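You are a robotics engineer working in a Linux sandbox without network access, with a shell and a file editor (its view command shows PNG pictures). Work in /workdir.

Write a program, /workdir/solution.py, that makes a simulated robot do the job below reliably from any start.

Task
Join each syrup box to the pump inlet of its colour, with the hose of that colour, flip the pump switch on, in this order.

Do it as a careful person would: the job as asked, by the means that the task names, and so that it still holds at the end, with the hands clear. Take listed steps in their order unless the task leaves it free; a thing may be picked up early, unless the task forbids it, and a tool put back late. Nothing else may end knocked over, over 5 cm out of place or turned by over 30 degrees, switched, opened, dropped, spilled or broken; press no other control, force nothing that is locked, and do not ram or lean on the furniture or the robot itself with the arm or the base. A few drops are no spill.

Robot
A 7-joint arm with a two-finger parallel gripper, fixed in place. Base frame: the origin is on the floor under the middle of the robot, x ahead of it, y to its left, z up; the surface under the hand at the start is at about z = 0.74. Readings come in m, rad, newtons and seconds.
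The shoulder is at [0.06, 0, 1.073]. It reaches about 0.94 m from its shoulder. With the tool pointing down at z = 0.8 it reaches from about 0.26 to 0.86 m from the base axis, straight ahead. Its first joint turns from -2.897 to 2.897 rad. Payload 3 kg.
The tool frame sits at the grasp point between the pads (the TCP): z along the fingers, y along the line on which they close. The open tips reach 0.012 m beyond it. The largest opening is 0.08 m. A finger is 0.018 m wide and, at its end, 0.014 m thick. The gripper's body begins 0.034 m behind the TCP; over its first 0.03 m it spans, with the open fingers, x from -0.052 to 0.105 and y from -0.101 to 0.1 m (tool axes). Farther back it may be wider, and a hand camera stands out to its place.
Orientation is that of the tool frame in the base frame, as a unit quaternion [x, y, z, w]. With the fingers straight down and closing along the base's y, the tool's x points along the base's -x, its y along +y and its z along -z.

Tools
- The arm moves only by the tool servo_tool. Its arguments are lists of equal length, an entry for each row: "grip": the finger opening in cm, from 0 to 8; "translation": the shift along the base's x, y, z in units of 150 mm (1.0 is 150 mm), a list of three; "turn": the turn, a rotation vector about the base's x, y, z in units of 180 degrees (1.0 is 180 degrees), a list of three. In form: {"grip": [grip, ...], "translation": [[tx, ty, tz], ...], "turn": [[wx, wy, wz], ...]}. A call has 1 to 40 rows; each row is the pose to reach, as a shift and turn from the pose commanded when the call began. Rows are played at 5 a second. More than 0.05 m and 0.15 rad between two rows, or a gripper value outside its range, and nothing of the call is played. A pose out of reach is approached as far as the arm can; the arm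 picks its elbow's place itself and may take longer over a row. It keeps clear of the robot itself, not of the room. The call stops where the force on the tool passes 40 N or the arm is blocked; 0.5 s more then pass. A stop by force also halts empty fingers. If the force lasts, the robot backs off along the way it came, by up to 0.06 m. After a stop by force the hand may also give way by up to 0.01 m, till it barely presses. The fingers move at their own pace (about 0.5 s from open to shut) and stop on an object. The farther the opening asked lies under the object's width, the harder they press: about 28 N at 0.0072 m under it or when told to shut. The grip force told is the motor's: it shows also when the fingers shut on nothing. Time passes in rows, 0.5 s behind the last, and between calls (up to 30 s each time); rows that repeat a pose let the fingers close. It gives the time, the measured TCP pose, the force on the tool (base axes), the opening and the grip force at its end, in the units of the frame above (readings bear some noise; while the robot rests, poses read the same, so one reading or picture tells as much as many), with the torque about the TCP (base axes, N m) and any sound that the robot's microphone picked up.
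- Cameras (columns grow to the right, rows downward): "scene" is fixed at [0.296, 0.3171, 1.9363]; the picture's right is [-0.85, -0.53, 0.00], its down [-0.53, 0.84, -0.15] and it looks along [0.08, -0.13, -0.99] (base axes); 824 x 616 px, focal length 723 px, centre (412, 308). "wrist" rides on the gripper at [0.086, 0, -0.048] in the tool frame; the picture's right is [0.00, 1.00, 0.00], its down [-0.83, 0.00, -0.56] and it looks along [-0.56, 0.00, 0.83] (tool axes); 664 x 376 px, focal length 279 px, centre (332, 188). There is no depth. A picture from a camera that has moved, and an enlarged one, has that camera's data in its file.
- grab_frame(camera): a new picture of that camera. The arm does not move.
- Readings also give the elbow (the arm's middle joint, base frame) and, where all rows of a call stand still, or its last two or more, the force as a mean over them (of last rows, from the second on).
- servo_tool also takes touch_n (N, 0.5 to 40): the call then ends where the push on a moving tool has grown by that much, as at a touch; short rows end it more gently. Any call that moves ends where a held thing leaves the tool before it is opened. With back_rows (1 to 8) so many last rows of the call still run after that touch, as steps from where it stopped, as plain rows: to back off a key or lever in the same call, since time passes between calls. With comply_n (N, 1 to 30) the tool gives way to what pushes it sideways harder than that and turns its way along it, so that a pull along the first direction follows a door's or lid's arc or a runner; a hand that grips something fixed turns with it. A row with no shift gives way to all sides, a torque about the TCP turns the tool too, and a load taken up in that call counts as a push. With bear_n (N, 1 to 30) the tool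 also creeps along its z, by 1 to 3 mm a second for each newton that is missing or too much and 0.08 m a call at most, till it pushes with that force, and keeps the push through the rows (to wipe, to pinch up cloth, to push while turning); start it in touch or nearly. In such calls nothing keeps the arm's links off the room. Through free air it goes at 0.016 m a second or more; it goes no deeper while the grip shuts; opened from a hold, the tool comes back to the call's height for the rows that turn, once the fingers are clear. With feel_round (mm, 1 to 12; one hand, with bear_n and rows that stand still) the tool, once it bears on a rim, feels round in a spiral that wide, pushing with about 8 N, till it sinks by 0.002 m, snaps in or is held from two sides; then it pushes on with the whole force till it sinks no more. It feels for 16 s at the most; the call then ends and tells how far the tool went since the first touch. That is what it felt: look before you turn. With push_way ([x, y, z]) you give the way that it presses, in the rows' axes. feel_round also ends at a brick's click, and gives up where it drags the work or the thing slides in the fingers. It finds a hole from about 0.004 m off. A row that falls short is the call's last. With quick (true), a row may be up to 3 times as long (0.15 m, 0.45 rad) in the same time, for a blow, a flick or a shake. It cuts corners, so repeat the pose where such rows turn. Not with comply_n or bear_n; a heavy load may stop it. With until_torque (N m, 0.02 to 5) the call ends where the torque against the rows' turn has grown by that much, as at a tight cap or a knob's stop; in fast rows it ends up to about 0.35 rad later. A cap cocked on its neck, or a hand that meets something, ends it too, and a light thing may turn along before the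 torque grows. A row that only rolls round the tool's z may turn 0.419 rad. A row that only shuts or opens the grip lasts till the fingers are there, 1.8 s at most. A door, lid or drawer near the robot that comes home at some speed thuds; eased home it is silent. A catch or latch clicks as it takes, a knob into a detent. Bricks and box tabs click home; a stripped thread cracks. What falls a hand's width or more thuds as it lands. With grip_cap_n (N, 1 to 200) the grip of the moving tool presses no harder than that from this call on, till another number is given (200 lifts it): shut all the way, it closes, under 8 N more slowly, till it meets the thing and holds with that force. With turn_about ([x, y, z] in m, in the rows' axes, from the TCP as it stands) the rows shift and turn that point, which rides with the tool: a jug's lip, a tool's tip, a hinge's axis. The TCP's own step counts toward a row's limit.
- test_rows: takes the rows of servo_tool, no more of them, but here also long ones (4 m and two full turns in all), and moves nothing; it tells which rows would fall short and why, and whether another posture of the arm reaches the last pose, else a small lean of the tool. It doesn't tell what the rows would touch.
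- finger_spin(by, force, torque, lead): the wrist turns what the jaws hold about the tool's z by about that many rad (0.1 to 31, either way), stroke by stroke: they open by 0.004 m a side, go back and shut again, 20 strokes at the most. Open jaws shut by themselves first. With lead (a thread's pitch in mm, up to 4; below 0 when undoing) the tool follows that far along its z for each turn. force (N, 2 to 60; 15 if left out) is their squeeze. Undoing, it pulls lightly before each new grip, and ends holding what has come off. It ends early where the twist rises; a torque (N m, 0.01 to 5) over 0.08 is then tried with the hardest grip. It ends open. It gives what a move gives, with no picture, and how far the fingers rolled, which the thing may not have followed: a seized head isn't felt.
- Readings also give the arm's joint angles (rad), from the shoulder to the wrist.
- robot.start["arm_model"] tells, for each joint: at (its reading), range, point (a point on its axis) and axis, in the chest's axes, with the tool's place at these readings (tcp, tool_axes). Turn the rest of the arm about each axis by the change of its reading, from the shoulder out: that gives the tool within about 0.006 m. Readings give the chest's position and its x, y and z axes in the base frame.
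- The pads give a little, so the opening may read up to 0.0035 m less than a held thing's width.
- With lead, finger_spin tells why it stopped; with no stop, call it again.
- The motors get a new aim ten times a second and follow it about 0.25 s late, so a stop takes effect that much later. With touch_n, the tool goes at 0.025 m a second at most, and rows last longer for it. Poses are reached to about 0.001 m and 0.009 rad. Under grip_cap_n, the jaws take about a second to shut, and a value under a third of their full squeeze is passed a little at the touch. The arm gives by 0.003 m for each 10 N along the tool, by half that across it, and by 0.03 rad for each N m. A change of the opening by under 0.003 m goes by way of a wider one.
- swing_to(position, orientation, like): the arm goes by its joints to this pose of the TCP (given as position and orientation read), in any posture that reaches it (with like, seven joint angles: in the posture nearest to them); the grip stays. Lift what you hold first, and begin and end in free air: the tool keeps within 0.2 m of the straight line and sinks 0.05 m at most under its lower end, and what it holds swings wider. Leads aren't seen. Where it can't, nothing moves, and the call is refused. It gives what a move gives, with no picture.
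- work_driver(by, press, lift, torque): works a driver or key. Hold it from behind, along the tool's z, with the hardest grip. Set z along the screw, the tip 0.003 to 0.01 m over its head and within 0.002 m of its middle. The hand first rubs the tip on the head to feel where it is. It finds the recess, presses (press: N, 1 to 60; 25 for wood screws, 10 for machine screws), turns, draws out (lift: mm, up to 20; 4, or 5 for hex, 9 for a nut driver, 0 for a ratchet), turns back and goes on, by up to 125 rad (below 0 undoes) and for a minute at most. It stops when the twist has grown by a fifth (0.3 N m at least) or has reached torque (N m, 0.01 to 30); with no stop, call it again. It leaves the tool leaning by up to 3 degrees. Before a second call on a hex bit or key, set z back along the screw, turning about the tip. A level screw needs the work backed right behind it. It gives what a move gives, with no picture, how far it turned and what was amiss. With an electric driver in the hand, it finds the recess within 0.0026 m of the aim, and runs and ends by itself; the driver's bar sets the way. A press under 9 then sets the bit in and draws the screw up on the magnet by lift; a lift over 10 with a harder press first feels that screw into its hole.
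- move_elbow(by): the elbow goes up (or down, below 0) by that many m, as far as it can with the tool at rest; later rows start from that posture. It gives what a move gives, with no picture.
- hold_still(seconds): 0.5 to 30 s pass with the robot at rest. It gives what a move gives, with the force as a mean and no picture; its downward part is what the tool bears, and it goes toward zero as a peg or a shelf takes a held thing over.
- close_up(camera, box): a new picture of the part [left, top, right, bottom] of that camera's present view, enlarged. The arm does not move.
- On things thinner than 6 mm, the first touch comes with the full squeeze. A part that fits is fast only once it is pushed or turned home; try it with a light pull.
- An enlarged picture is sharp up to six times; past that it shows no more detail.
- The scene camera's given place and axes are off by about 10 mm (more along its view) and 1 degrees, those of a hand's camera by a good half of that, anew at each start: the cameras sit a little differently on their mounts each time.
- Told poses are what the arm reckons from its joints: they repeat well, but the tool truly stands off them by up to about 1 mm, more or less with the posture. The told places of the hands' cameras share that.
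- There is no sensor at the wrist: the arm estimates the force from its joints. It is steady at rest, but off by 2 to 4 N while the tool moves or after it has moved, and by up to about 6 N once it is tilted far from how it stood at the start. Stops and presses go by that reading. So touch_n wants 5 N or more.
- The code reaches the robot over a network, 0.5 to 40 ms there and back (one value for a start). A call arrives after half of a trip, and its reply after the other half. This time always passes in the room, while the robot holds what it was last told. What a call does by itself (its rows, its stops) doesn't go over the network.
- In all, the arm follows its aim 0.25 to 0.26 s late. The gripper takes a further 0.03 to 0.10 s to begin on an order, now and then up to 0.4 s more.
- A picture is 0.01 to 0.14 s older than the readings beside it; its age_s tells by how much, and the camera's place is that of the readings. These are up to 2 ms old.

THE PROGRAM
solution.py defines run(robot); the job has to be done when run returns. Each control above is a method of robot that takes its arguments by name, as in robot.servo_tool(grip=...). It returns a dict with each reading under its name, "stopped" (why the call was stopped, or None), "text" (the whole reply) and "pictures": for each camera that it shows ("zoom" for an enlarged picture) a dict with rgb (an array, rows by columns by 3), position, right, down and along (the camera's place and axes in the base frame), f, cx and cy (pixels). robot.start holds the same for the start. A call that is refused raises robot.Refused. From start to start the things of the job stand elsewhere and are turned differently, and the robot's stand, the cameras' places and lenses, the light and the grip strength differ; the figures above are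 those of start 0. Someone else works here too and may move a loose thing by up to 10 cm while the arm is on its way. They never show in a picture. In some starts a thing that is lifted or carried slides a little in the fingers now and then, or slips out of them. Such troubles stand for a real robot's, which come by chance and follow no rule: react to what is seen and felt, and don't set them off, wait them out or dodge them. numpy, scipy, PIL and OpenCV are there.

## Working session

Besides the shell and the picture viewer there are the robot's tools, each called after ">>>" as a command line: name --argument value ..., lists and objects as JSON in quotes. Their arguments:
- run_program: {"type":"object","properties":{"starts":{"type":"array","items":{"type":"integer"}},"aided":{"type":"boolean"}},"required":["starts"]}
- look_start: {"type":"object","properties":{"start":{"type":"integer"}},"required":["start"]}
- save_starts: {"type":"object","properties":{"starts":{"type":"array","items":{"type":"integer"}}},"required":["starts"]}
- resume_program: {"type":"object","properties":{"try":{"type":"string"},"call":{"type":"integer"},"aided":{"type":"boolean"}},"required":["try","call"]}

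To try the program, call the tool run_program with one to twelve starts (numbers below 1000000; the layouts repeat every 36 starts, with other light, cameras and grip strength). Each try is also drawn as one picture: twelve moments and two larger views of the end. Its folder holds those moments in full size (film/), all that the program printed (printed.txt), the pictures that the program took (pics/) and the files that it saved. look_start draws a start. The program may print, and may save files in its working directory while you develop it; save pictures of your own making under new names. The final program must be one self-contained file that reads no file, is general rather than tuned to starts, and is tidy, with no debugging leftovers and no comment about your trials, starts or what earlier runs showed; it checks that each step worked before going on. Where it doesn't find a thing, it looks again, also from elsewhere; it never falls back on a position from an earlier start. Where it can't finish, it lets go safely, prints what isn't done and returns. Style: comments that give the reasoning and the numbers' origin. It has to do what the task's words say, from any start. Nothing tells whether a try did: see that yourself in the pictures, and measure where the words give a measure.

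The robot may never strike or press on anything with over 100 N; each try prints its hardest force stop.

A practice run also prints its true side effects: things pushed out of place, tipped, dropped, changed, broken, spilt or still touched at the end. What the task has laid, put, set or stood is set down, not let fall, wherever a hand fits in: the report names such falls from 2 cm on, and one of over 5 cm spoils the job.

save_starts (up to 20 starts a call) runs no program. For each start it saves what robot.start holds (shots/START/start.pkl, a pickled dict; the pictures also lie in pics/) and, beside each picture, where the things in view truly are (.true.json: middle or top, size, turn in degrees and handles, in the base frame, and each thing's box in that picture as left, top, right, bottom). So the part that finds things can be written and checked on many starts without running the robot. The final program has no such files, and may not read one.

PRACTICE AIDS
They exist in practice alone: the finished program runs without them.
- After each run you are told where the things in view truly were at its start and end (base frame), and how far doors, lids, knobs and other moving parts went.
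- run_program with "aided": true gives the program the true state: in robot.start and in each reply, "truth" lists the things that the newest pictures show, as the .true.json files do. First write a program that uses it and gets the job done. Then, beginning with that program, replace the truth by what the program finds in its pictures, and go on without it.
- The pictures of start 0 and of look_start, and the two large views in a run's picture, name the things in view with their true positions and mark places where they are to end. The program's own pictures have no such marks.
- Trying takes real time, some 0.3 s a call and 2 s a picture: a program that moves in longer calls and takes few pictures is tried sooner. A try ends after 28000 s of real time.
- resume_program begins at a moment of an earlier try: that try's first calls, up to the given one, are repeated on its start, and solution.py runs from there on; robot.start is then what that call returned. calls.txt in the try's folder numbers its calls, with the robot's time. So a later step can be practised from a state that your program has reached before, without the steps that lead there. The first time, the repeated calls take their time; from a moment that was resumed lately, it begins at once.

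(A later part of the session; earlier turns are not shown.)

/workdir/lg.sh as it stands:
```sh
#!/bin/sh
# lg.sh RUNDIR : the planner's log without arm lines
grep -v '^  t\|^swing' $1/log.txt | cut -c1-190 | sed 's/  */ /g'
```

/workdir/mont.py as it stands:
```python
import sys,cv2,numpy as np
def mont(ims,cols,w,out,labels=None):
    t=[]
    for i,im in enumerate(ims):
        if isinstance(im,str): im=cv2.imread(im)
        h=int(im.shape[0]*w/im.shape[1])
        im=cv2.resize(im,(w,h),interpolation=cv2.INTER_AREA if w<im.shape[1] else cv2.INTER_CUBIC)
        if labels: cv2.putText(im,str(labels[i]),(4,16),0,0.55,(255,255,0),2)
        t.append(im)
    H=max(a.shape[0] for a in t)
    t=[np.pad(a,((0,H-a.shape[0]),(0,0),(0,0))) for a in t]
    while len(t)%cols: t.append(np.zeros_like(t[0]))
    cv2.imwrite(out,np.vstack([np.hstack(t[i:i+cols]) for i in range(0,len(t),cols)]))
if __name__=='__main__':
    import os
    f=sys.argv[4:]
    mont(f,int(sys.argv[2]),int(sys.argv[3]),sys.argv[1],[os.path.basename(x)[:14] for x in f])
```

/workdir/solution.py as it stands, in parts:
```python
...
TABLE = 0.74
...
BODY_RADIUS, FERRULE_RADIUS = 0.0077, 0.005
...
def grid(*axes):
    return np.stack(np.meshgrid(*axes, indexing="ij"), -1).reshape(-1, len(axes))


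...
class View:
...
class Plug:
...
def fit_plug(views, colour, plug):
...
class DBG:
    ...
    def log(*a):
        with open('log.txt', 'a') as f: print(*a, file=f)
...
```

```bash
cd /workdir && for r in 41 36; do echo == $r; grep -n -B32 -A12 thud runs/018_start$r/log.txt | grep -v 'swing' | cut -c1-170 | sed 's/  */ /g'; done
```

```text
== 41
786- t768.3 [0.0918, 0.4587, 0.7588] [125.4, -0.1, -0.1] F [-3.1, -1.7, 1.6] w 0.0049 q [1.2, 0.5, 0.2, 2.5, -0.4, 0.2, -0.4] stopped in row 7: the force on the tool cha
787- t769.4 [0.0914, 0.4584, 0.7584] [125.4, -0.1, -0.1] F [-2.9, -0.3, 3.2] w 0.0257 q [1.2, 0.5, 0.2, 2.5, -0.4, 0.2, -0.4] 
788- t770.3 [0.0918, 0.4588, 0.7741] [125.5, -0.1, -0.1] F [-2.4, -1.1, 1.0] w 0.026 q [1.2, 0.4, 0.2, 2.5, -0.4, 0.3, -0.4] 
789- t771.3 [0.0917, 0.4589, 0.7741] [125.5, -0.1, -0.1] F [-2.7, -1.3, 0.3] w 0.06 q [1.2, 0.4, 0.2, 2.5, -0.4, 0.3, -0.4] 
790- t772.4 [0.0915, 0.4583, 0.8339] [125.4, -0.1, -0.1] F [-2.0, -0.3, 1.1] w 0.06 q [1.1, 0.2, 0.4, 2.5, -0.2, 0.4, -0.5] 
791- t773.5 [0.091, 0.4583, 0.8542] [125.4, -0.1, -0.1] F [-1.6, 0.6, 0.0] w 0.026 q [1.1, 0.2, 0.4, 2.5, -0.2, 0.5, -0.6] 
792- t774.6 [0.0908, 0.4587, 0.9393] [125.4, -0.0, -0.2] F [-2.2, -0.7, 0.0] w 0.026 q [1.0, -0.1, 0.5, 2.5, 0.0, 0.7, -0.7] 
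794- t777.2 [0.0818, 0.489, 1.0303] [45.6, -12.7, -0.0] F [-2.4, 0.5, -0.7] w 0.026 q [1.3, -0.0, 0.2, 2.2, 0.2, 1.2, 0.6] 
796- t779.4 [0.0436, 0.6503, 1.0299] [45.9, -24.9, 0.0] F [-1.0, -1.4, -0.2] w 0.026 q [1.5, 0.6, 0.1, 1.3, 0.2, 1.6, 0.7] 
797-MAP m097
798-fetch? ('brown', 'inlet') GUESS cost 0.8 plug [-289. 58.] -141 to [-184. -12.] -95 grip [-226. 87.] -179 0 z13 to [-178. 58.] -133
799-MOVE ('brown', 'inlet')
801- t785.4 [0.08, 0.4112, 0.9401] [-133.2, 0.0, 0.1] F [-2.3, -0.3, -0.1] w 0.026 q [1.4, -0.2, 0.1, 2.7, 0.0, 0.7, -2.5] 
802- t786.7 [0.0802, 0.4111, 0.8123] [-133.3, 0.2, 0.1] F [-2.6, -0.2, 1.6] w 0.026 q [1.5, 0.2, 0.0, 2.7, -0.0, 0.3, -2.4] 
803- t787.6 [0.0802, 0.4111, 0.7733] [-133.3, 0.2, 0.1] F [-2.2, -1.3, 0.4] w 0.026 q [1.5, 0.3, 0.0, 2.6, -0.0, 0.2, -2.4] 
804- t789.6 [0.0804, 0.4114, 0.7532] [-133.3, 0.2, 0.1] F [-0.3, -0.3, 0.9] w 0.026 q [1.5, 0.4, 0.0, 2.6, -0.1, 0.1, -2.4] 
805- t790.5 [0.0803, 0.4113, 0.7535] [-133.3, 0.2, 0.1] F [-2.0, -0.4, 2.0] w 0.0051 q [1.5, 0.4, 0.0, 2.6, -0.1, 0.1, -2.4] 
806- t792.3 [0.0804, 0.4244, 0.8328] [-132.6, 10.4, 7.9] F [-1.9, -1.3, -0.5] w 0.0051 q [1.4, 0.2, 0.1, 2.5, -0.0, 0.7, -2.4] 
807- t794.1 [0.1344, 0.4281, 0.833] [-86.5, 10.4, 8.1] F [-0.7, 0.2, -0.9] w 0.0051 q [1.4, 0.2, 0.0, 2.5, -0.3, 0.6, -3.1] 
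808- t795.6 [0.1352, 0.4258, 0.7732] [-87.2, -0.0, -0.2] F [-0.7, -0.3, 1.3] w 0.0051 q [1.3, 0.4, 0.1, 2.6, -0.2, 0.2, -3.3] 
809- t796.3 [0.1349, 0.4258, 0.7734] [-87.2, -0.0, -0.2] F [-0.2, -0.5, -0.5] w 0.0051 q [1.3, 0.4, 0.1, 2.6, -0.2, 0.2, -3.3] 
810- t798.2 [0.1343, 0.4265, 0.7546] [-87.2, 0.1, -0.1] F [-0.4, -0.8, 2.8] w 0.0051 q [1.3, 0.4, 0.1, 2.6, -0.2, 0.2, -3.2] 
811- t799.3 [0.1342, 0.426, 0.754] [-87.2, 0.1, -0.1] F [-1.7, -1.8, -1.6] w 0.0262 q [1.3, 0.4, 0.1, 2.6, -0.2, 0.2, -3.2] 
812- t800.2 [0.1343, 0.4258, 0.7695] [-87.2, 0.1, -0.1] F [-1.3, -1.3, 0.3] w 0.0262 q [1.3, 0.4, 0.1, 2.6, -0.2, 0.2, -3.2] 
813- t801.4 [0.1343, 0.4258, 0.7694] [-87.2, 0.1, -0.1] F [-1.2, -1.1, 0.1] w 0.0602 q [1.3, 0.4, 0.1, 2.6, -0.2, 0.2, -3.2] 
814- t802.7 [0.1349, 0.4256, 0.8293] [-87.2, 0.1, -0.1] F [-1.5, 0.0, 0.0] w 0.0602 q [1.2, 0.2, 0.2, 2.6, -0.1, 0.3, -3.3] 
815- t803.8 [0.1346, 0.426, 0.8498] [-87.2, 0.1, -0.1] F [-1.4, -1.1, -0.7] w 0.0262 q [1.2, 0.1, 0.2, 2.6, -0.1, 0.4, -3.3] 
816- t804.9 [0.1342, 0.4255, 0.9398] [-87.2, 0.1, -0.1] F [0.0, 0.6, -1.8] w 0.0262 q [1.2, -0.1, 0.2, 2.6, 0.1, 0.7, -3.4] 
818: t811.1 [0.081, 0.4891, 1.0301] [45.9, -13.2, -0.2] F [-1.2, -1.4, 0.8] w 0.0262 q [1.2, -0.0, 0.3, 2.2, 0.2, 1.2, 0.6] thud 
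820- t813.3 [0.0433, 0.6509, 1.0301] [45.7, -25.0, 0.0] F [-1.1, 0.2, 0.0] w 0.0262 q [1.4, 0.6, 0.1, 1.3, 0.2, 1.6, 0.7] 
821-MAP m102
822-pick? ('brown', 'inlet') [-186. -21. 749.] yaw -129 facing 25 turned clear 0.023 beside 0.025 0 True
823-JOIN ('brown', 'inlet')
825- t816.5 [0.1841, 0.3775, 0.94] [96.9, -20.1, 0.1] F [-2.4, 0.8, 0.5] w 0.0262 q [1.2, -0.1, 0.1, 2.5, -0.1, 1.1, -0.3] 
826- t817.4 [0.1841, 0.3774, 0.8705] [97.0, -20.2, 0.1] F [-1.5, 0.2, -0.2] w 0.0262 q [1.2, 0.1, 0.1, 2.5, -0.2, 0.9, -0.3] 
827- t818.6 [0.1844, 0.377, 0.8004] [97.0, -20.2, 0.1] F [-2.0, -0.1, 0.8] w 0.0262 q [1.3, 0.3, -0.0, 2.5, -0.2, 0.7, -0.2] 
828-fit brown [0.1839 0.3669 0.7473] [-83.4 5.6] agree 36.5
829- t819.7 [0.1829, 0.379, 0.7759] [96.4, -25.6, -0.1] F [-1.0, -0.2, 0.3] w 0.0262 q [1.3, 0.4, -0.0, 2.4, -0.2, 0.8, -0.2] 
830- t821.6 [0.1825, 0.3792, 0.7556] [96.6, -25.6, -0.1] F [-0.8, -1.7, 0.9] w 0.0262 q [1.3, 0.4, -0.0, 2.4, -0.2, 0.7, -0.2] 
== 36
754- t692.3 [0.4775, 0.5013, 0.7919] [9.3, 28.7, 0.1] F [-0.2, -0.4, -0.1] w 0.0229 q [1.1, 0.7, -0.2, 2.0, -0.9, 0.2, 1.6] 
755- t693.4 [0.4702, 0.5, 0.8319] [9.4, 28.7, 0.1] F [-2.5, 1.2, -0.1] w 0.0229 q [1.1, 0.6, -0.2, 2.0, -0.9, 0.3, 1.6] 
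756-SEATED ('red', 'box')
757- t694.8 [0.4694, 0.5008, 0.94] [9.5, 28.6, 0.1] F [-0.6, 1.7, -1.0] w 0.0259 q [1.0, 0.3, -0.1, 2.1, -0.7, 0.5, 1.4] 
759- t696.9 [0.4429, 0.4298, 1.0305] [0.2, -25.0, 0.0] F [0.0, -0.3, -0.7] w 0.0259 q [0.7, 0.3, 0.0, 1.7, 0.3, 1.4, 0.7] 
761- t698.8 [0.354, 0.2889, 1.0302] [0.1, -13.2, 0.2] F [0.7, 0.7, -1.0] w 0.0259 q [0.7, -0.3, 0.0, 2.4, 0.2, 1.1, 0.6] 
762-MAP m082
763-pick? ('red', 'inlet') [-157. 106. 749.] yaw -79 facing 60 turned clear 0.055 beside 0.001 2 True
764-fetch? ('blue', 'box') GUESS cost 5.7 plug [-196. 294.] 124 to [-137. 362.] 100 grip [-200. 128.] 66 0 z13 to [-111. 212.] 42
765-fetch? ('brown', 'box') GUESS cost 4.9 plug [-365. 30.] 178 to [-158. 306.] 95 grip [-232. 15.] 145 0 z13 to [-146. 171.] 62
766-fetch? ('red', 'inlet') seen cost 4.6 plug [-157. 106.] -79 to [-198. 626.] 95 grip [-166. 135.] -57 0 z13 to [-190. 538.] 111
767-MOVE ('blue', 'box')
769- t703.5 [0.3238, 0.2779, 0.9397] [66.0, -0.0, 0.0] F [0.4, -0.3, -0.5] w 0.0259 q [0.8, -0.3, 0.0, 2.8, 0.0, 0.7, -0.3] 
770- t704.8 [0.324, 0.2777, 0.8129] [66.2, -0.2, -0.0] F [0.2, 0.7, 0.7] w 0.0259 q [0.8, 0.1, 0.0, 2.8, -0.0, 0.2, -0.3] 
771- t705.7 [0.3242, 0.2778, 0.773] [66.2, -0.1, 0.1] F [-0.3, 0.3, 1.4] w 0.0259 q [0.8, 0.3, 0.0, 2.7, -0.0, 0.1, -0.3] 
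772- t707.6 [0.3237, 0.2775, 0.7534] [66.1, -0.0, 0.0] F [-0.4, 0.5, 1.0] w 0.0259 q [0.8, 0.4, 0.0, 2.7, -0.0, 0.1, -0.3] 
773- t709.0 [0.3237, 0.2775, 0.7534] [66.1, -0.0, 0.0] F [-0.9, 0.4, 1.0] w 0.0053 q [0.8, 0.4, 0.0, 2.7, -0.0, 0.1, -0.3] 
774- t711.7 [0.365, 0.2599, 0.8952] [69.9, 16.6, 24.2] F [-0.2, 1.4, 0.0] w 0.0053 q [0.0, -0.1, 0.5, 2.7, 0.9, 0.7, -1.3] 
775- t713.5 [0.4288, 0.3272, 0.8947] [46.1, 16.4, 24.3] F [-1.2, -0.1, -0.5] w 0.0051 q [0.1, 0.1, 0.6, 2.5, 0.9, 0.5, -0.9] 
776- t715.7 [0.4128, 0.3611, 0.7727] [42.3, -0.2, -0.3] F [-0.4, 0.1, 0.2] w 0.0051 q [0.8, 0.5, -0.0, 2.3, -0.0, 0.3, 0.1] 
777- t716.4 [0.4125, 0.361, 0.7742] [42.5, -0.1, -0.2] F [-0.9, 0.2, 0.2] w 0.0051 q [0.8, 0.5, -0.0, 2.3, -0.0, 0.3, 0.1] 
778- t718.3 [0.4129, 0.3617, 0.7535] [42.3, -0.1, -0.2] F [-1.9, -0.6, 0.8] w 0.0051 q [0.8, 0.5, -0.0, 2.3, -0.0, 0.3, 0.1] 
779- t719.3 [0.4129, 0.3616, 0.7535] [42.5, -0.1, -0.2] F [-1.3, 0.0, 1.0] w 0.0262 q [0.8, 0.5, -0.0, 2.3, -0.0, 0.3, 0.1] 
780- t720.2 [0.4128, 0.3612, 0.7704] [42.5, -0.1, -0.2] F [-0.4, 0.5, 0.1] w 0.0262 q [0.8, 0.5, -0.0, 2.3, -0.0, 0.3, 0.1] 
781- t721.1 [0.4128, 0.3611, 0.7704] [42.5, -0.1, -0.2] F [-0.3, 0.5, -0.1] w 0.0603 q [0.8, 0.5, -0.0, 2.3, -0.0, 0.3, 0.1] 
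782- t722.4 [0.4128, 0.3615, 0.8294] [42.5, -0.2, -0.2] F [-0.4, 0.9, -0.5] w 0.0603 q [0.8, 0.3, 0.0, 2.4, -0.0, 0.4, 0.1] 
783- t723.4 [0.4128, 0.3615, 0.8496] [42.5, -0.1, 0.0] F [-0.6, -0.3, -2.0] w 0.0262 q [0.8, 0.3, 0.0, 2.4, -0.0, 0.5, 0.1] 
784- t724.7 [0.4132, 0.3607, 0.9393] [42.5, -0.1, 0.0] F [-0.9, 0.4, -2.3] w 0.0261 q [0.8, 0.1, 0.0, 2.4, -0.0, 0.7, 0.1] 
786: t726.5 [0.4432, 0.43, 1.0295] [0.2, -25.1, 0.0] F [-0.1, 0.4, 1.6] w 0.0258 q [0.7, 0.3, 0.0, 1.7, 0.3, 1.4, 0.7] thud 
788- t728.4 [0.3541, 0.2891, 1.0295] [0.3, -13.0, 0.2] F [-0.1, 0.5, -0.2] w 0.0258 q [0.7, -0.3, 0.0, 2.4, 0.2, 1.1, 0.6] 
789-MAP m087
790-pick? ('red', 'inlet') [-207. 94. 749.] yaw -100 facing 35 turned clear 0.056 beside 0.030 0 True
791-JOIN ('red', 'inlet')
793- t731.2 [0.3192, 0.2556, 0.9401] [79.8, -19.8, 0.0] F [-0.4, 0.8, 0.2] w 0.0258 q [0.8, -0.2, 0.0, 2.6, -0.2, 1.0, -0.4] 
794- t732.1 [0.3192, 0.2556, 0.8706] [79.7, -19.9, 0.1] F [-0.5, 0.9, -0.3] w 0.0258 q [0.8, 0.0, 0.0, 2.6, -0.2, 0.8, -0.4] 
795- t733.2 [0.3194, 0.2563, 0.8007] [79.5, -19.8, 0.1] F [-0.4, 2.6, -0.2] w 0.0258 q [0.8, 0.2, 0.0, 2.6, -0.3, 0.6, -0.3] 
796-fit red [0.3172 0.2441 0.7506] [-97.4 10.3] agree 38.5
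797-TROUBLE the plug lies too steeply
798- t734.0 [0.3193, 0.256, 0.8006] [79.6, -19.7, 0.1] F [-0.1, 2.3, 0.0] w 0.0258 q [0.8, 0.2, 0.0, 2.6, -0.3, 0.6, -0.3] 
```

```bash
cd /workdir && python3 mont.py tmp/m.png 2 700 runs/018_start41/b10[01]_*.jpg runs/018_start36/b08[3-6]_*.jpg; ls runs/018_start41/b10[01]_*.jpg runs/018_start36/b08[3-6]_*.jpg
```

```text
runs/018_start36/b083_apex.jpg
runs/018_start36/b084_swung.jpg
runs/018_start36/b085_down.jpg
runs/018_start36/b086_released.jpg
runs/018_start41/b100_down.jpg
runs/018_start41/b101_released.jpg
```

View /workdir/tmp/m.png

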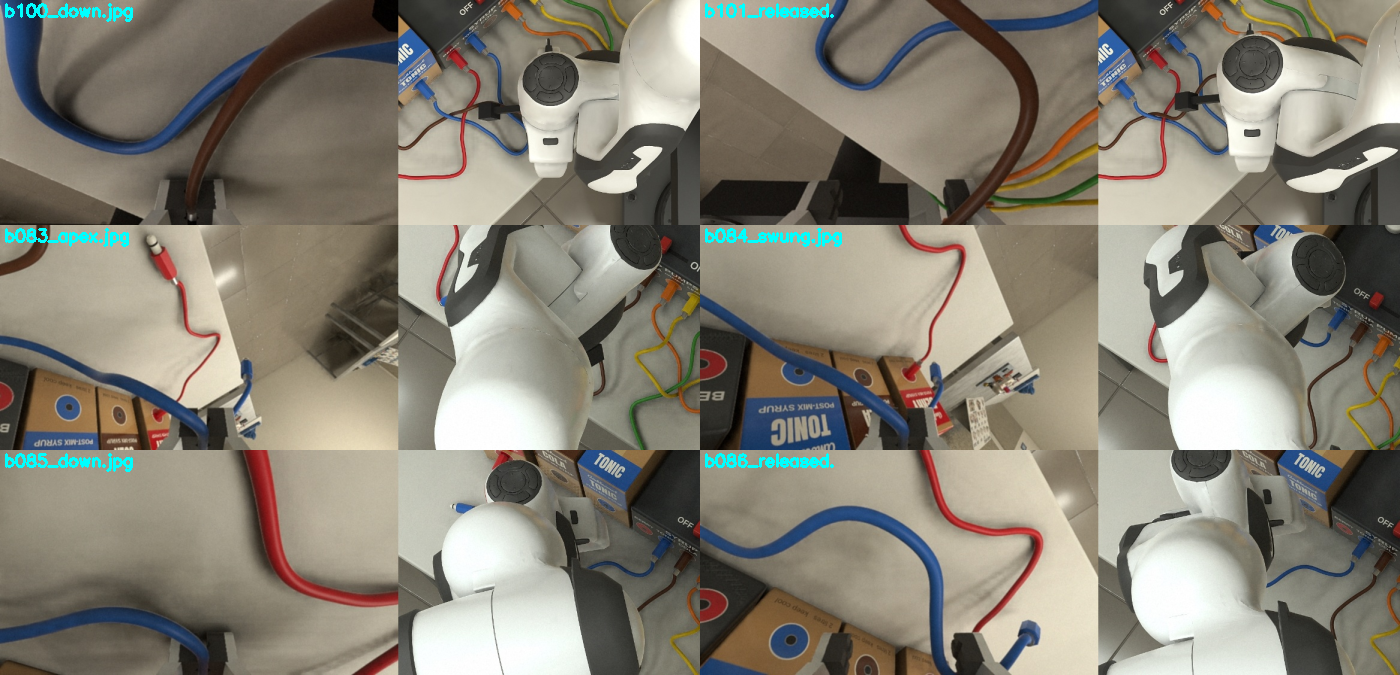

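```bash
cd /workdir && grep -n 'TROUBLE the arm\|swing by rows' runs/018_start69/log.txt | head -3; n=$(grep -n 'swing by rows' runs/018_start69/log.txt | head -1 | cut -d: -f1); grep -n 'the arm found no way' runs/018_start69/log.txt | head -1; m=$(grep -n 'the arm found no way' runs/018_start69/log.txt | head -1 | cut -d: -f1); sed -n "$((m-26)),$((m+1))p" runs/018_start69/log.txt | cut -c1-210 | sed 's/  */ /g'; cat e9.py; head -3 runs/018_start69/calls.txt
```

```text
518:swing by rows
522:swing by rows
532:swing by rows
589:TROUBLE the arm found no way
fetch? ('orange', 'box') GUESS cost 5.3 plug [-331. -163.] -154 to [-184. -303.] -110 grip [-193. -48.] 3 25 z16 to [-125. -142.] 47
fetch? ('green', 'box') GUESS cost 3.5 plug [-343. -209.] -160 to [-146. -399.] -100 grip [-239. -171.] -161 25 z16 to [-126. -284.] -100
MOVE ('green', 'box')
swing [-0.2 -0.5 0.5 2.9 0.2 1.2 -3.4] margin 0.09
 t529.2 [0.2877, 0.0786, 0.9401] [-160.4, 25.0, 0.0] F [-1.4, 2.4, -0.9] w 0.0263 q [-0.2, -0.5, 0.5, 2.9, 0.2, 1.2, -3.4] 
 t530.5 [0.2876, 0.0786, 0.8161] [-160.4, 25.2, 0.2] F [-0.5, 1.1, 0.6] w 0.0263 q [-0.3, -0.0, 0.7, 2.9, 0.0, 0.7, -3.2] 
 t531.6 [0.2875, 0.0786, 0.7757] [-160.4, 25.1, 0.1] F [-0.7, 0.8, 1.5] w 0.0263 q [-0.3, 0.2, 0.6, 2.9, -0.2, 0.6, -3.0] 
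 t533.5 [0.2875, 0.0784, 0.7552] [-160.4, 25.0, 0.0] F [-1.9, 0.1, 1.3] w 0.0263 q [-0.3, 0.3, 0.5, 2.9, -0.4, 0.5, -2.9] 
 t534.4 [0.2874, 0.0784, 0.7553] [-160.4, 24.9, 0.0] F [-2.6, 0.5, 0.7] w 0.0043 q [-0.3, 0.3, 0.5, 2.9, -0.4, 0.5, -2.9] 
 t536.5 [0.3099, 0.0862, 0.8673] [-160.4, 47.3, 0.1] F [-2.8, 1.4, -2.1] w 0.0043 q [-0.3, 0.1, 0.6, 2.6, -0.1, 1.3, -3.1] 
 t539.5 [0.4079, -0.0195, 0.8671] [-100.3, 47.2, 0.1] F [-2.4, 1.4, -0.3] w 0.0043 q [-0.3, 0.1, 0.6, 2.6, -0.9, 1.1, -3.6] 
 t541.3 [0.4008, -0.0333, 0.7754] [-100.1, 24.8, -0.0] F [-0.3, 1.1, 2.3] w 0.0043 q [-0.5, 0.3, 0.5, 2.7, -1.2, 0.6, -3.5] 
 t542.0 [0.4011, -0.0335, 0.7766] [-100.2, 24.9, 0.0] F [-1.1, 2.0, 1.0] w 0.0043 q [-0.5, 0.3, 0.5, 2.7, -1.2, 0.6, -3.5] 
 t543.9 [0.4017, -0.0332, 0.757] [-100.3, 25.0, -0.1] F [0.0, 0.3, 2.8] w 0.0043 q [-0.5, 0.4, 0.4, 2.7, -1.3, 0.6, -3.4] 
 t544.9 [0.4016, -0.0331, 0.7574] [-100.2, 24.9, 0.0] F [-0.5, 0.0, 1.8] w 0.0263 q [-0.5, 0.4, 0.4, 2.7, -1.3, 0.6, -3.4] 
 t545.8 [0.4012, -0.0342, 0.7724] [-100.2, 25.0, 0.0] F [0.3, 1.9, 1.6] w 0.0263 q [-0.5, 0.3, 0.4, 2.7, -1.2, 0.6, -3.5] 
 t546.7 [0.4012, -0.0343, 0.7724] [-100.2, 24.9, 0.0] F [0.5, 2.0, 1.7] w 0.0602 q [-0.5, 0.3, 0.4, 2.7, -1.2, 0.6, -3.5] 
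 t548.1 [0.4008, -0.0337, 0.8324] [-100.3, 24.8, 0.0] F [0.1, 0.0, -0.1] w 0.0602 q [-1.4, 0.2, 1.4, 2.8, -1.0, 0.7, -3.6] 
 t549.1 [0.4014, -0.0338, 0.853] [-100.3, 24.8, 0.0] F [-0.5, 0.1, -2.0] w 0.0263 q [-1.7, 0.3, 1.7, 2.8, -1.1, 0.8, -3.6] 
 t550.3 [0.4011, -0.0337, 0.9398] [-100.3, 24.7, 0.1] F [1.0, 0.7, -1.3] w 0.0263 q [-1.9, 0.8, 2.0, 2.7, -1.1, 1.4, -3.6] 
swing [-0.1 -0.2 -0. 2.3 -0. 1.4 -0.1] margin 0.72
 t551.6 [0.4156, -0.0324, 0.9673] [-100.8, 24.6, 5.2] F [1.0, -0.5, -0.8] w 0.0263 q [-1.7, 1.2, 1.9, 2.7, -1.3, 1.8, -3.5] 
 t552.7 [0.42, -0.0317, 0.9766] [-99.7, 22.3, 0.7] F [-0.9, 0.0, 0.0] w 0.0263 q [-1.6, 1.4, 1.9, 2.6, -1.3, 1.9, -3.6] 
 t553.6 [0.4235, -0.0318, 0.9846] [-99.2, 20.0, -5.2] F [-1.6, -0.9, -0.4] w 0.0263 q [-1.6, 1.4, 1.9, 2.5, -1.3, 2.0, -3.6] 
swing by rows
 t554.6 [0.425, -0.0301, 0.9878] [-93.2, 17.5, -4.7] F [0.9, 1.4, 0.5] w 0.0263 q [-1.5, 1.7, 2.0, 2.5, -1.4, 2.2, -3.6] row 2 (row 2: joint 2, 7 at its end (1 is at the shoulder); short by 0.002 m and 0.08
TROUBLE the arm found no way
 t555.3 [0.4249, -0.03, 0.9878] [-93.2, 17.6, -4.7] F [0.9, 1.3, 0.3] w 0.0263 q [-1.5, 1.7, 2.0, 2.5, -1.4, 2.2, -3.6] 
MODEL={'arm_model': {'at': [-0.04154, -0.28972, -0.02793, 2.21552, -0.00855, 1.21597, -0.0658], 'range': [[-2.86234, 2.86234], [-1.72788, 1.72788], [-2.86234, 2.86234], [0.10472, 3.03687], [-2.86234, 2.86234], [-0.57596, 3.12414], [-3.64774, 2.07694]], 'point': [[0.06, 0.0, 0.0], [0.06, 0.0, 0.0], [-0.0302, 0.0038, 0.3028], [0.0487, -0.0018, 0.3264], [0.4365, -0.0279, 0.2703], [0.4365, -0.0279, 0.2703], [0.5243, -0.0337, 0.1633]], 'axis': [[0.0, 0.0, 1.0], [0.0415, 0.9991, 0.0], [-0.2854, 0.0119, 0.9583], [0.0683, 0.9976, 0.008], [0.9356, -0.0613, -0.3476], [0.0653, 0.9979, 0.0], [-0.0001, 0.0, -1.0]], 'slides': [False, False,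 False, False, False, False, False], 'tcp': [0.5243, -0.0337, 0.0633], 'tool_axes': [[-1.0, -0.0004, 0.0001], [-0.0004, 1.0, 0.0], [-0.0001, 0.0, -1.0]]}, 'chest position': [-0.0002, 0.0001, 1.0727], 'chest axes': [[1.0, 0.0, 0.0], [0.0, 1.0, 0.0], [0.0, 0.0, 1.0]]}

def run(robot):
    robot.start.update(MODEL)
    arm=Arm(robot); J=arm.joints; rad=np.radians
    np.set_printoptions(precision=2,suppress=True)
    def sw(q,name,like=True):
        p,R,_=J.forward(np.array(q))
        try:
            t=arm.reply['t']
            r=robot.swing_to(position=p.tolist(),orientation=Rotation.from_matrix(R).as_quat().tolist(),**(dict(like=list(q)) if like else {}))
            arm.reply=r; print(name,np.array(q),'->',np.array(r['joint angles']),'dt %.1f'%(r['t']-t),r['stopped'])
        except robot.Refused as e: print(name,np.array(q),'refused',e)
    q0=arm.angles
    g=pose_at([0.333,0.337,0.94],rad(-88),rad(20))
    q1,m=J.posture([g],q0); print(q1,m)
    for f in (0.25,0.5,0.75,1): sw(q0+(q1-q0)*f,'lin%.2f'%f)
    q2,m=J.solve(g,np.array([2.2,1.0,-1.4,2.3,0.9,1.4,1.8]),np.ones(7)); print(q2,m)
    sw(q2,'unflipped')
    sw(q2,'free',False)
    sw(q0,'back')
    sw(q2,'free from q0',False)
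1 1.1 s servo_tool
2 5.2 s swing_to
3 5.3 s grab_frame
```

```bash
cd /workdir && ./lg.sh runs/018_start40 | grep -A1 '^JOIN\|^MAP' | grep -B2 '^fit' | grep -v '^--' | head -24; python3 mont.py tmp/m.png 2 700 runs/018_start40/f00[16].jpg runs/018_start40/f01[02].jpg; ls runs/018_start40/pics | head -5; ls runs/018_start40/pics | wc -l
```

```text
JOIN ('green', 'inlet')
fit green [0.4038 0.1856 0.7479] [135.2 -3. ] agree 39.5
JOIN ('red', 'inlet')
fit red [0.4496 0.2301 0.7477] [-46.3 -2.5] agree 42.5
JOIN ('brown', 'inlet')
fit brown [0.3321 0.2409 0.7483] [-60.9 11. ] agree 37.5
JOIN ('brown', 'inlet')
fit brown [0.3322 0.2411 0.7476] [-60.7 10.8] agree 37.5
JOIN ('brown', 'inlet')
fit brown [0.3848 0.2374 0.7476] [-60.5 6.2] agree 37.0
JOIN ('blue', 'inlet')
fit blue [0.321 0.3421 0.7476] [-40.2 -2.6] agree 40.0
JOIN ('yellow', 'inlet')
fit yellow [0.5314 0.1625 0.7486] [116.8 -2.6] agree 40.0
JOIN ('orange', 'inlet')
fit orange [0.6366 0.0346 0.7489] [121.2 -2.2] agree 29.5
pick? ('green', 'box') [-227. -333. 749.] yaw -110 facing -57 clear 0.103 beside 0.040 0 True
JOIN ('green', 'box')
fit green [ 0.6575 -0.0954 0.7478] [-62.6 -2. ] agree 41.5
JOIN ('yellow', 'box')
fit yellow [ 0.6791 -0.0401 0.7498] [-45.4 -6.3] agree 32.5
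pick? ('orange', 'box') [-179. -297. 748.] yaw -116 facing -68 clear 0.038 beside 0.038 0 True
JOIN ('orange', 'box')
fit orange [ 0.6663 -0.0367 0.7474] [-71.1 -1.2] agree 35.0
000_scene.json
000_scene.png
000_wrist.json
000_wrist.png
003_wrist.json
376
```

View /workdir/tmp/m.png

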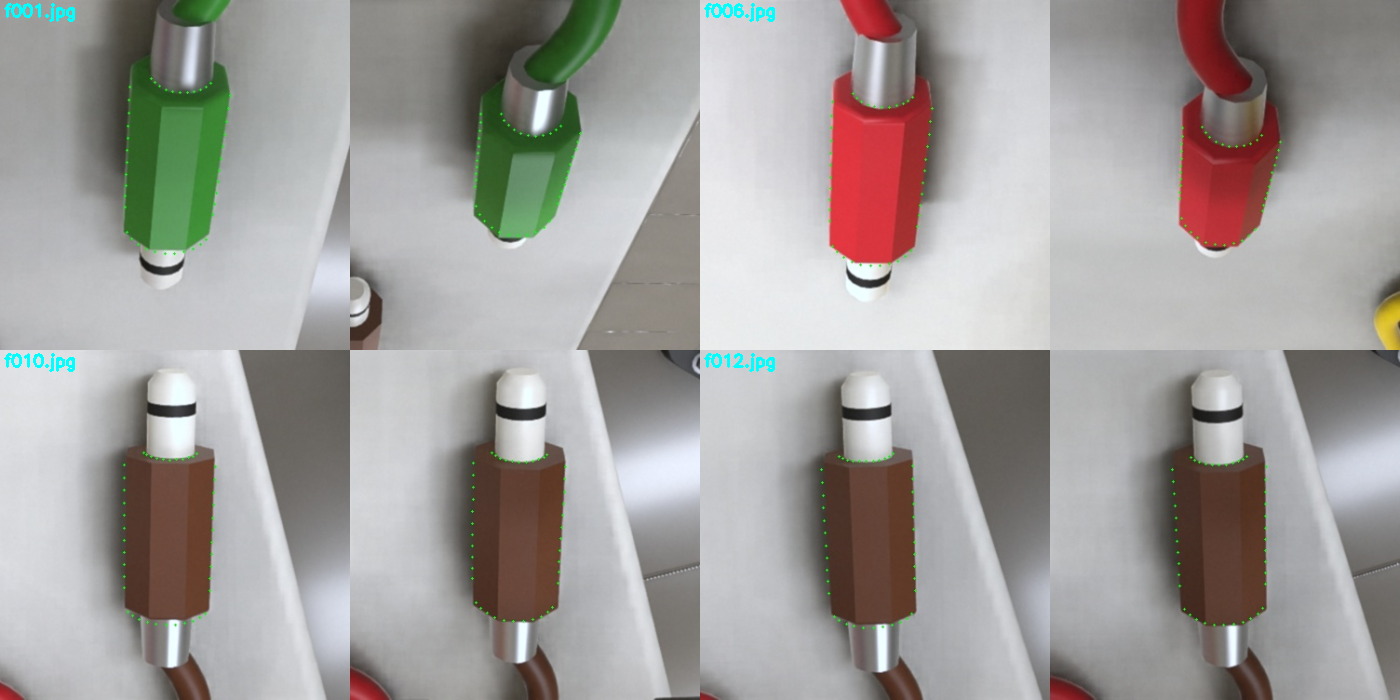

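```bash
cd /workdir && cat runs/018_start40/pics/003_wrist.json | head -c 600; echo; ls runs/018_start40/pics | grep zoom | head -8 | tr '\n' ' '; cat > t_fitset.py <<'EOF'
import re,json,glob,pickle,numpy as np,cv2
from solution import *
out=[]
for d in sorted(glob.glob('runs/018_*')):
    pk=pickle.load(open(sorted(glob.glob(d+'/d*_map.pkl'))[0],'rb')); white,mount=pk[1],pk[2]
    zs=[]
    for f in sorted(glob.glob(d+'/pics/*zoom*.json'),key=lambda f:int(re.findall(r'/(\d+)_',f)[-1])):
        j=json.load(open(f)); zs.append((f,j))
    k=0
    for l in open(d+'/log.txt'):
        if not l.startswith('fit'): continue
        c=l.split()[1]; n=[float(x) for x in re.findall(r'-?\d+\.?\d*',l)]
        ctr=np.array(n[:3])
        def near(j):
            p=ctr-np.array(j['position']); z=p@j['along']
            px=np.array([j['cx']+j['f']*(p@j['right'])/z, j['cy']+j['f']*(p@j['down'])/z])
            return 0<z<0.3 and np.linalg.norm(px-[332,188])<60
        for i in range(k,len(zs)-1):
            if near(zs[i][1]) and near(zs[i+1][1]):
                pics=[dict(zs[i+a][1],rgb=cv2.imread(zs[i+a][0][:-5]+'.png')[...,::-1].copy()) for a in (0,1)]
                out.append((d,c,n,pics,white,mount)); k=i+2; break
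        else: print('miss',l)
print(len(out)); pickle.dump(out,open('tmp/fits.pkl','wb'))
EOF
python3 t_fitset.py
```

```text
{"position": [0.4936, 0.2083, 1.0377], "right": [-0.7199, 0.6941, -0.0004], "down": [0.6566, 0.6813, 0.3238], "along": [0.225, 0.2329, -0.9462], "f": 278.7, "cx": 332.0, "cy": 188.0, "age_s": 0.046}
004_zoom.json 004_zoom.png 007_zoom.json 007_zoom.png 010_zoom.json 010_zoom.png 013_zoom.json 013_zoom.png miss fit green [0.3421 0.1232 0.7472] [88.3 -2.3] agree 42.5

miss fit orange [0.3677 0.0781 0.7479] [78.5 -2.2] agree 42.5

miss fit yellow [ 0.3558 -0.3934  0.7461] [-86.   5.] agree 34.0

miss fit orange [ 0.3516 -0.1105  0.7474] [-91.   -1.2] agree 35.0

miss fit yellow [ 0.3983 -0.2938  0.7471] [-77.1  -0.9] agree 38.0

miss fit red [0.3017 0.5999 0.7478] [95.3 -1.8] agree 41.5

miss fit blue [0.3897 0.4897 0.7484] [76.1 -3.7] agree 29.5

miss fit green [0.2083 0.3138 0.748 ] [143.7  -3. ] agree 40.0

46
```

```bash
cd /workdir && cat > t_fit2.py <<'EOF'
import pickle,numpy as np,sys
import solution as S
from solution import *
DBG.log=staticmethod(lambda *a:None)
data=pickle.load(open('tmp/fits.pkl','rb'))
def mk(half,rn_back,rn_front,rb):
    def borders(self, eye):
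        x, y, z = (eye - self.centre) @ self.axes
        front, grazing = np.arctan2(z, y), np.arccos(BODY_RADIUS / np.hypot(y, z))
        axis, borders = np.array([-np.sign(x), 0, 0]), []
        for angle in front + np.linspace(-1.1, 1.1, 11):
            spoke = np.array([0, np.cos(angle), np.sin(angle)])
            borders += [(half * axis + rb * spoke, np.cross(axis, spoke), axis),
                        (-half * axis + (rn_back if x<0 else rn_front) * spoke, np.cross(axis, spoke), -axis)]
        for angle, x in grid([front - grazing, front + grazing], np.linspace(-0.012, 0.012, 11)):
            spoke = np.array([0, np.cos(angle), np.sin(angle)])
            borders.append((x * axis + BODY_RADIUS * spoke, axis, spoke))
        return np.swapaxes(borders, 0, 1)
    return borders
VS=[[View(p,w,m) for p in pics] for d,c,n,pics,w,m in data]
for cfg in [(0.015,0.005,0.005,0.0077),(0.015,0.005,0.0043,0.0074),(0.0147,0.005,0.0043,0.0077),(0.0145,0.005,0.0043,0.0077)]:
    Plug.borders=mk(*cfg); A=[];B=[]
    for (d,c,n,pics,w,m),vs in zip(data,VS):
        p=Plug(n[:3],np.radians(n[3])); rev=((vs[0].origin-p.centre)@p.axes[:,0])>0
        f=fit_plug(vs,c,p)
        if f: (B if rev else A).append((np.degrees(f.pitch),(f.centre[2]-TABLE)*1e3))
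    print(cfg); 
    for X in (A,B): X=np.array(X); print('  ',len(X),np.round(np.sort(X[:,0]),1).tolist(),'z',np.round(np.median(X[:,1]),1))
EOF
python3 t_fit2.py
```

```text
(0.015, 0.005, 0.005, 0.0077)
   20 [-3.7, -3.5, -3.1, -3.0, -2.7, -2.6, -2.6, -2.4, -2.2, -2.1, -2.0, -2.0, -2.0, -1.9, -1.8, -1.5, -1.2, -1.1, -0.7, 1.2] z 8.0
   24 [5.4, 5.5, 6.1, 6.3, 7.5, 7.7, 7.8, 8.1, 8.2, 8.2, 8.6, 9.0, 9.5, 9.5, 10.2, 10.2, 10.3, 10.3, 10.7, 10.8, 10.8, 10.9, 10.9, 12.0] z 7.4
(0.015, 0.005, 0.0043, 0.0074)
   21 [-3.3, -2.2, -2.1, -2.0, -1.9, -1.9, -1.8, -1.6, -1.5, -1.4, -1.2, -1.2, -1.2, -1.1, -0.8, -0.7, -0.4, -0.2, 0.0, 0.0, 1.7] z 8.1
   24 [5.9, 6.1, 6.4, 7.1, 8.2, 8.2, 8.4, 8.5, 8.5, 8.7, 9.4, 9.5, 9.5, 10.2, 10.8, 11.0, 11.1, 11.3, 11.3, 11.4, 11.4, 11.6, 11.9, 12.6] z 7.4
(0.0147, 0.005, 0.0043, 0.0077)
   20 [-2.7, -2.2, -1.8, -1.7, -1.7, -1.6, -1.5, -1.5, -1.4, -1.2, -1.2, -1.2, -1.1, -1.0, -1.0, -0.7, -0.4, -0.3, -0.2, 1.4] z 8.3
   24 [4.2, 4.8, 5.2, 5.6, 7.1, 7.3, 7.4, 7.7, 7.8, 8.1, 8.4, 8.9, 9.0, 9.3, 9.9, 9.9, 10.0, 10.3, 10.3, 10.4, 10.5, 10.9, 11.1, 11.7] z 7.3
(0.0145, 0.005, 0.0043, 0.0077)
   20 [-2.2, -1.8, -1.5, -1.2, -1.1, -1.1, -1.1, -0.9, -0.8, -0.8, -0.7, -0.7, -0.7, -0.6, -0.5, -0.4, -0.3, -0.1, 0.1, 1.5] z 8.3
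   24 [2.1, 3.1, 3.8, 3.9, 5.6, 5.7, 6.3, 6.3, 6.3, 6.9, 7.1, 7.8, 7.9, 8.1, 8.3, 8.4, 8.6, 8.6, 9.0, 9.2, 9.3, 9.7, 10.0, 10.4] z 7.4/workdir/t_fit2.py:9: RuntimeWarning: invalid value encountered in arccos
  front, grazing = np.arctan2(z, y), np.arccos(BODY_RADIUS / np.hypot(y, z))
```

```bash
cd /workdir && cat > t_moves.py <<'EOF'
import re,sys,glob
for d in sys.argv[1:]:
    L=[re.sub(' +',' ',l.strip()).replace('[ ','[').replace('.]',']').replace('. ',' ') for l in open(d+'/log.txt') if not l.startswith(('  t','swing'))]
    for i,l in enumerate(L):
        if l.startswith('MOVE'):
            port=l[5:]
            plan=next(x for x in L[i::-1] if x.startswith(('shift?','fetch?')) and port in x)
            nxt=[];maps=0
            for x in L[i+1:]:
                if x.startswith('MAP'): maps+=1
                if maps>1: break
                if x.startswith('TROUBLE') and maps==0: nxt.append(x)
                if port in x and x.startswith('pick?'): nxt.append(x.split(')')[1]); break
                if port in x and 'GUESS' in x: nxt.append('GUESS'+x.split('plug')[1].split(' to')[0]); break
            print(d[-2:],plan.replace("'",'').replace('cost ','c').replace('plug ',''),'=>',*nxt)
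EOF
python3 t_moves.py runs/018_* | cut -c1-230
```

```text
36 shift? (brown, inlet) seen c0.6 [-189 60] -90 to [-141 60] -90 grip [-193 116] 71 0 z13 to [-138 116] 71 =>  [-134 61 747] yaw -84 facing 62 turned clear 0.035 beside 0.037 0 True
36 shift? (blue, inlet) GUESS c2.4 [-65 85] -86 to [-151 205] -86 grip [-80 390] -41 0 z13 to [-197 510] -41 => GUESS [-78 225] -67
36 shift? (red, inlet) seen c2.4 [-29 114] -72 to [-141 114] -97 grip [-121 241] -18 0 z13 to [-187 268] -43 =>  [-155 111 749] yaw -90 facing 49 turned clear 0.055 beside 0.040 0 True
36 shift? (red, inlet) seen c0.8 [-155 113] -88 to [-131 113] -88 grip [-155 175] 70 0 z13 to [-124 175] 70 =>
36 shift? (yellow, inlet) seen c2.7 [-110 -103] 88 to [-131 -183] 88 grip [-144 -296] -50 0 z13 to [-185 -376] -50 =>  [-145 -182 749] yaw 88 facing 97 clear 0.044 beside 0.001 0 True
36 shift? (orange, inlet) seen c2.6 [-79 -89] 90 to [-171 -69] 90 grip [-103 -242] 41 0 z13 to [-211 -222] 41 =>  [-158 -69 748] yaw 82 facing 70 clear 0.015 beside 0.037 0 True
36 shift? (yellow, inlet) seen c3.5 [-142 -151] 85 to [-191 -191] 95 grip [-160 -368] -39 0 z13 to [-182 -407] -29 =>  [-158 -193 749] yaw 80 facing 91 clear 0.060 beside 0.001 0 True
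36 fetch? (orange, box) GUESS c4.0 [-151 -286] -113 to [-147 -310] -95 grip [-158 -141] 155 0 z13 to [-133 -153] 173 =>  [-173 -261 750] yaw -91 facing -72 clear 0.025 beside 0.000 0 True
36 fetch? (yellow, inlet) GUESS c2.7 [-356 -245] -167 to [-160 -457] -95 grip [-229 -226] 161 25 z16 to [-148 -326] -127 => TROUBLE the arm found no way TROUBLE the arm found no way TROUBLE the arm found no way TROUBLE the arm fou
36 shift? (blue, inlet) seen c4.0 [-77 237] -77 to [-181 197] -102 grip [-135 361] -9 0 z13 to [-195 333] -34 =>  [-160 198 750] yaw -85 facing 45 turned clear 0.059 beside 0.000 0 True
36 shift? (blue, inlet) seen c2.7 [-160 198] -85 to [-121 198] -85 grip [-167 264] 71 0 z13 to [-121 264] 71 =>  [-114 199 748] yaw -78 facing 56 turned clear 0.018 beside 0.022 0 True
36 fetch? (blue, box) GUESS c5.7 [-196 294] 124 to [-137 362] 100 grip [-200 128] 66 0 z13 to [-111 212] 42 =>
40 shift? (brown, inlet) seen c3.1 [-220 136] -107 to [-189 76] -107 grip [-183 262] -54 0 z13 to [-139 202] -54 => GUESS [-184 69] -99
40 shift? (brown, inlet) GUESS c1.4 [-184 69] -99 to [-179 89] -89 grip [-176 104] 72 0 z13 to [-178 125] 82 =>  [-186 94 750] yaw -109 facing 78 turned clear 0.025 beside 0.026 0 True
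40 shift? (blue, inlet) seen c3.2 [-40 115] -103 to [-139 215] -93 grip [-58 325] 29 25 z16 to [-215 419] 39 =>  [-157 215 750] yaw -86 facing -95 clear 0.057 beside 0.012 0 True
40 shift? (yellow, inlet) seen c2.1 [-91 13] 85 to [-179 -47] 95 grip [-108 -205] -39 0 z13 to [-180 -265] -29 =>  [-132 -58 747] yaw 78 facing 105 clear 0.006 beside 0.040 0 True
40 shift? (orange, inlet) seen c3.4 [-39 -75] 72 to [-119 -215] 62 grip [-43 -295] -15 25 z16 to [-183 -431] -25 =>  [-149 -224 748] yaw 82 facing 124 clear 0.050 beside 0.008 0 True
40 fetch? (green, box) GUESS c2.1 [-357 -162] -169 to [-158 -386] -95 grip [-231 -118] 36 0 z13 to [-146 -251] 109 =>  [-227 -333 749] yaw -110 facing -57 clear 0.103 beside 0.040 0 True
40 fetch? (yellow, box) GUESS c2.4 [-342 -178] -159 to [-168 -327] -90 grip [-223 -103] -116 0 z13 to [-168 -188] -47 =>  [-173 -312 749] yaw -90 facing -42 clear 0.044 beside 0.004 0 True
40 fetch? (blue, box) GUESS c1.8 [-364 35] -176 to [-158 346] 95 grip [-231 33] 155 0 z13 to [-146 212] 66 =>  [-195 303 750] yaw 100 facing 81 clear 0.081 beside 0.040 0 True
40 fetch? (red, box) GUESS c2.0 [-353 185] 165 to [-153 388] 95 grip [-221 120] 151 0 z13 to [-140 243] 81 =>  [-195 353 749] yaw 100 facing 74 clear 0.081 beside 0.040 0 True
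40 fetch? (brown, box) GUESS c2.4 [-352 105] 165 to [-158 306] 95 grip [-230 58] 135 0 z13 to [-147 172] 66 =>  [-182 276 750] yaw 90 facing 75 clear 0.037 beside 0.028 0 True
41 shift? (brown, inlet) seen c2.1 [-192 65] -88 to [-192 45] -98 grip [-196 115] 76 0 z13 to [-182 95] 66 =>  [-183 44 747] yaw -90 facing 56 turned clear 0.038 beside 0.040 0 True
41 shift? (blue, inlet) seen c3.8 [-32 46] -83 to [-162 26] -108 grip [-65 185] -5 25 z16 to [-147 166] -30 =>  [-115 21 747] yaw -81 facing 72 turned clear 0.011 beside 0.040 1 True
41 shift? (yellow, inlet) seen c2.1 [-103 -69] 88 to [-192 -69] 98 grip [-136 -222] 39 0 z13 to [-214 -225] 49 =>  [-174 -72 751] yaw 87 facing 72 clear 0.029 beside 0.034 0 True
41 shift? (orange, inlet) seen c4.1 [-55 -98] 87 to [-132 -158] 87 grip [-86 -296] -26 0 z13 to [-183 -356] -26 =>  [-169 -154 751] yaw 88 facing 85 clear 0.054 beside 0.000 0 True
41 shift? (orange, inlet) seen c3.2 [-169 -154] 88 to [-132 -214] 88 grip [-181 -356] -27 0 z13 to [-124 -416] -27 =>  [-164 -219 753] yaw 110 facing 117 clear 0.040 beside 0.000 0 True
41 shift? (orange, inlet) seen c3.3 [-164 -219] 110 to [-162 -279] 135 grip [-144 -275] -46 0 z13 to [-114 -321] -21 =>  [-151 -267 751] yaw 121 facing 134 clear 0.023 beside 0.030 1 True
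41 fetch? (green, box) GUESS c3.0 [-349 -201] -162 to [-160 -385] -95 grip [-233 -145] 44 25 z16 to [-149 -256] 111 => TROUBLE a pose is out of reach GUESS [-349 -201] -162
41 fetch? (green, box) GUESS c3.3 [-349 -201] -162 to [-169 -366] -90 grip [-228 -133] 44 25 z16 to [-169 -229] 116 => TROUBLE a pose is out of reach GUESS [-349 -202] -162
41 fetch? (orange, box) seen c2.1 [-202 -273] -97 to [-135 -315] -85 grip [-195 -218] 55 0 z13 to [-142 -239] 68 =>  [-147 -285 749] yaw -85 facing -72 clear 0.044 beside 0.001 1 True
41 fetch? (green, box) GUESS c4.2 [-349 -199] -162 to [-161 -384] -95 grip [-235 -149] 41 25 z16 to [-150 -258] 108 => TROUBLE a pose is out of reach GUESS [-348 -201] -162
41 fetch? (green, box) GUESS c4.7 [-348 -201] -162 to [-156 -386] -95 grip [-227 -133] 42 25 z16 to [-144 -249] 109 => TROUBLE a pose is out of reach GUESS [-350 -201] -162
41 fetch? (yellow, box) seen c6.9 [-165 -309] -84 to [-165 -343] -95 grip [-161 -230] 74 0 z13 to [-155 -224] 72 =>  [-174 -303 749] yaw -88 facing -72 clear 0.044 beside 0.000 0 True
41 fetch? (orange, box) seen c4.9 [-149 -278] -82 to [-122 -318] -85 grip [-155 -212] 71 0 z13 to [-131 -215] 72 => TROUBLE the fingers did not close on the hose alone  [-151 -276 751] yaw -78 facing -67 clear 0.050 beside 0.005 2
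41 fetch? (yellow, box) seen c3.3 [-186 -303] -91 to [-157 -353] -100 grip [-189 -272] 91 0 z13 to [-145 -286] 76 =>  [-160 -322 750] yaw -91 facing -73 clear 0.030 beside 0.021 0 True
41 fetch? (red, box) GUESS c1.5 [-344 214] 159 to [-156 386] 95 grip [-224 146] 124 0 z13 to [-144 249] 60 =>  [-187 343 749] yaw 90 facing 34 clear 0.047 beside 0.040 0 True
41 fetch? (brown, inlet) GUESS c2.1 [-307 91] -148 to [-185 4] -90 grip [-213 132] 22 0 z13 to [-185 112] 80 => GUESS [-289 58] -141
41 fetch? (brown, inlet) GUESS c0.8 [-289 58] -141 to [-184 -12] -95 grip [-226 87] -179 0 z13 to [-178 58] -133 =>  [-186 -21 749] yaw -129 facing 25 turned clear 0.023 beside 0.025 0 True
69 shift? (blue, inlet) seen c1.9 [-94 15] -90 to [-131 35] -90 grip [-95 149] -37 0 z13 to [-146 169] -37 =>  [-130 33 748] yaw -87 facing 52 turned clear 0.031 beside 0.038 0 True
69 shift? (brown, inlet) seen c3.6 [-196 85] -94 to [-131 145] -94 grip [-206 291] 37 0 z13 to [-120 351] 37 => GUESS [-177 147] -99
69 shift? (red, box) seen c2.1 [-64 451] 64 to [-171 451] 89 grip [-101 393] 32 0 z13 to [-187 383] 57 =>
69 shift? (orange, inlet) seen c4.1 [-60 -17] 84 to [-111 -197] 74 grip [-81 -230] -20 0 z13 to [-190 -403] -30 => GUESS [-169 -146] 90
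69 shift? (orange, inlet) GUESS c3.1 [-169 -146] 90 to [-131 -186] 90 grip [-194 -334] 32 0 z13 to [-137 -374] 32 => TROUBLE the way down was blocked  [-168 -193 749] yaw 87 facing 79 clear 0.067 beside 0.001 0 True
69 shift? (orange, inlet) seen c2.1 [-168 -193] 87 to [-131 -193] 87 grip [-170 -268] 109 0 z13 to [-125 -268] 109 =>  [-126 -192 749] yaw 86 facing 79 clear 0.025 beside 0.028 0 True
69 fetch? (yellow, box) GUESS c1.7 [-366 -59] 180 to [-155 -347] -95 grip [-225 -33] 36 0 z14 to [-143 -207] 121 =>  [-195 -242 750] yaw -103 facing -107 clear 0.065 beside 0.040 0 True
69 fetch? (green, box) GUESS c2.2 [-345 -209] -160 to [-159 -385] -95 grip [-229 -152] 63 25 z16 to [-148 -254] 128 => TROUBLE a pose is out of reach GUESS [-343 -210] -160
69 fetch? (green, box) GUESS c2.6 [-343 -210] -160 to [-144 -399] -100 grip [-234 -163] -146 25 z16 to [-122 -277] -86 => TROUBLE a pose is out of reach GUESS [-345 -209] -160
69 fetch? (green, box) GUESS c3.2 [-345 -209] -160 to [-159 -385] -95 grip [-229 -152] 63 25 z16 to [-148 -254] 128 => TROUBLE a pose is out of reach GUESS [-343 -209] -160
69 fetch? (green, box) GUESS c3.5 [-343 -209] -160 to [-146 -399] -100 grip [-239 -171] -161 25 z16 to [-126 -284] -100 => TROUBLE the arm found no way TROUBLE the arm found no way TROUBLE the arm found no way TROUBLE the arm foun
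```

```bash
cd /workdir && for r in 40 69 36; do ./lg.sh runs/018_start$r | awk '/^MAP/{m=$2} /^shift.*GUESS/{print "'$r'", m, $0}' | cut -c1-110; done; python3 - <<'EOF'
import cv2,numpy as np
from mont import mont
L=[('40','m016',-184,69,0.58),('69','m018',-177,147,0.58)]
EOF
```

```text
40 m016 shift? ('brown', 'inlet') GUESS cost 1.4 plug [-184. 69.] -99 to [-179. 89.] -89 grip [-176. 104.] 72 
69 m028 shift? ('brown', 'inlet') GUESS cost 3.4 plug [-177. 147.] -99 to [-201. 187.] -99 grip [-129. 345.] 3
69 m038 shift? ('orange', 'inlet') GUESS cost 3.1 plug [-169. -146.] 90 to [-131. -186.] 90 grip [-194. -334.]
36 m009 shift? ('blue', 'inlet') GUESS cost 3.2 plug [-64. 86.] -86 to [-141. 206.] -86 grip [-82. 390.] -41 0
36 m016 shift? ('blue', 'inlet') GUESS cost 2.4 plug [-65. 85.] -86 to [-151. 205.] -86 grip [-80. 390.] -41 0
36 m019 shift? ('blue', 'inlet') GUESS cost 4.0 plug [-78. 225.] -67 to [-181. 205.] -92 grip [-100. 346.] -27
```

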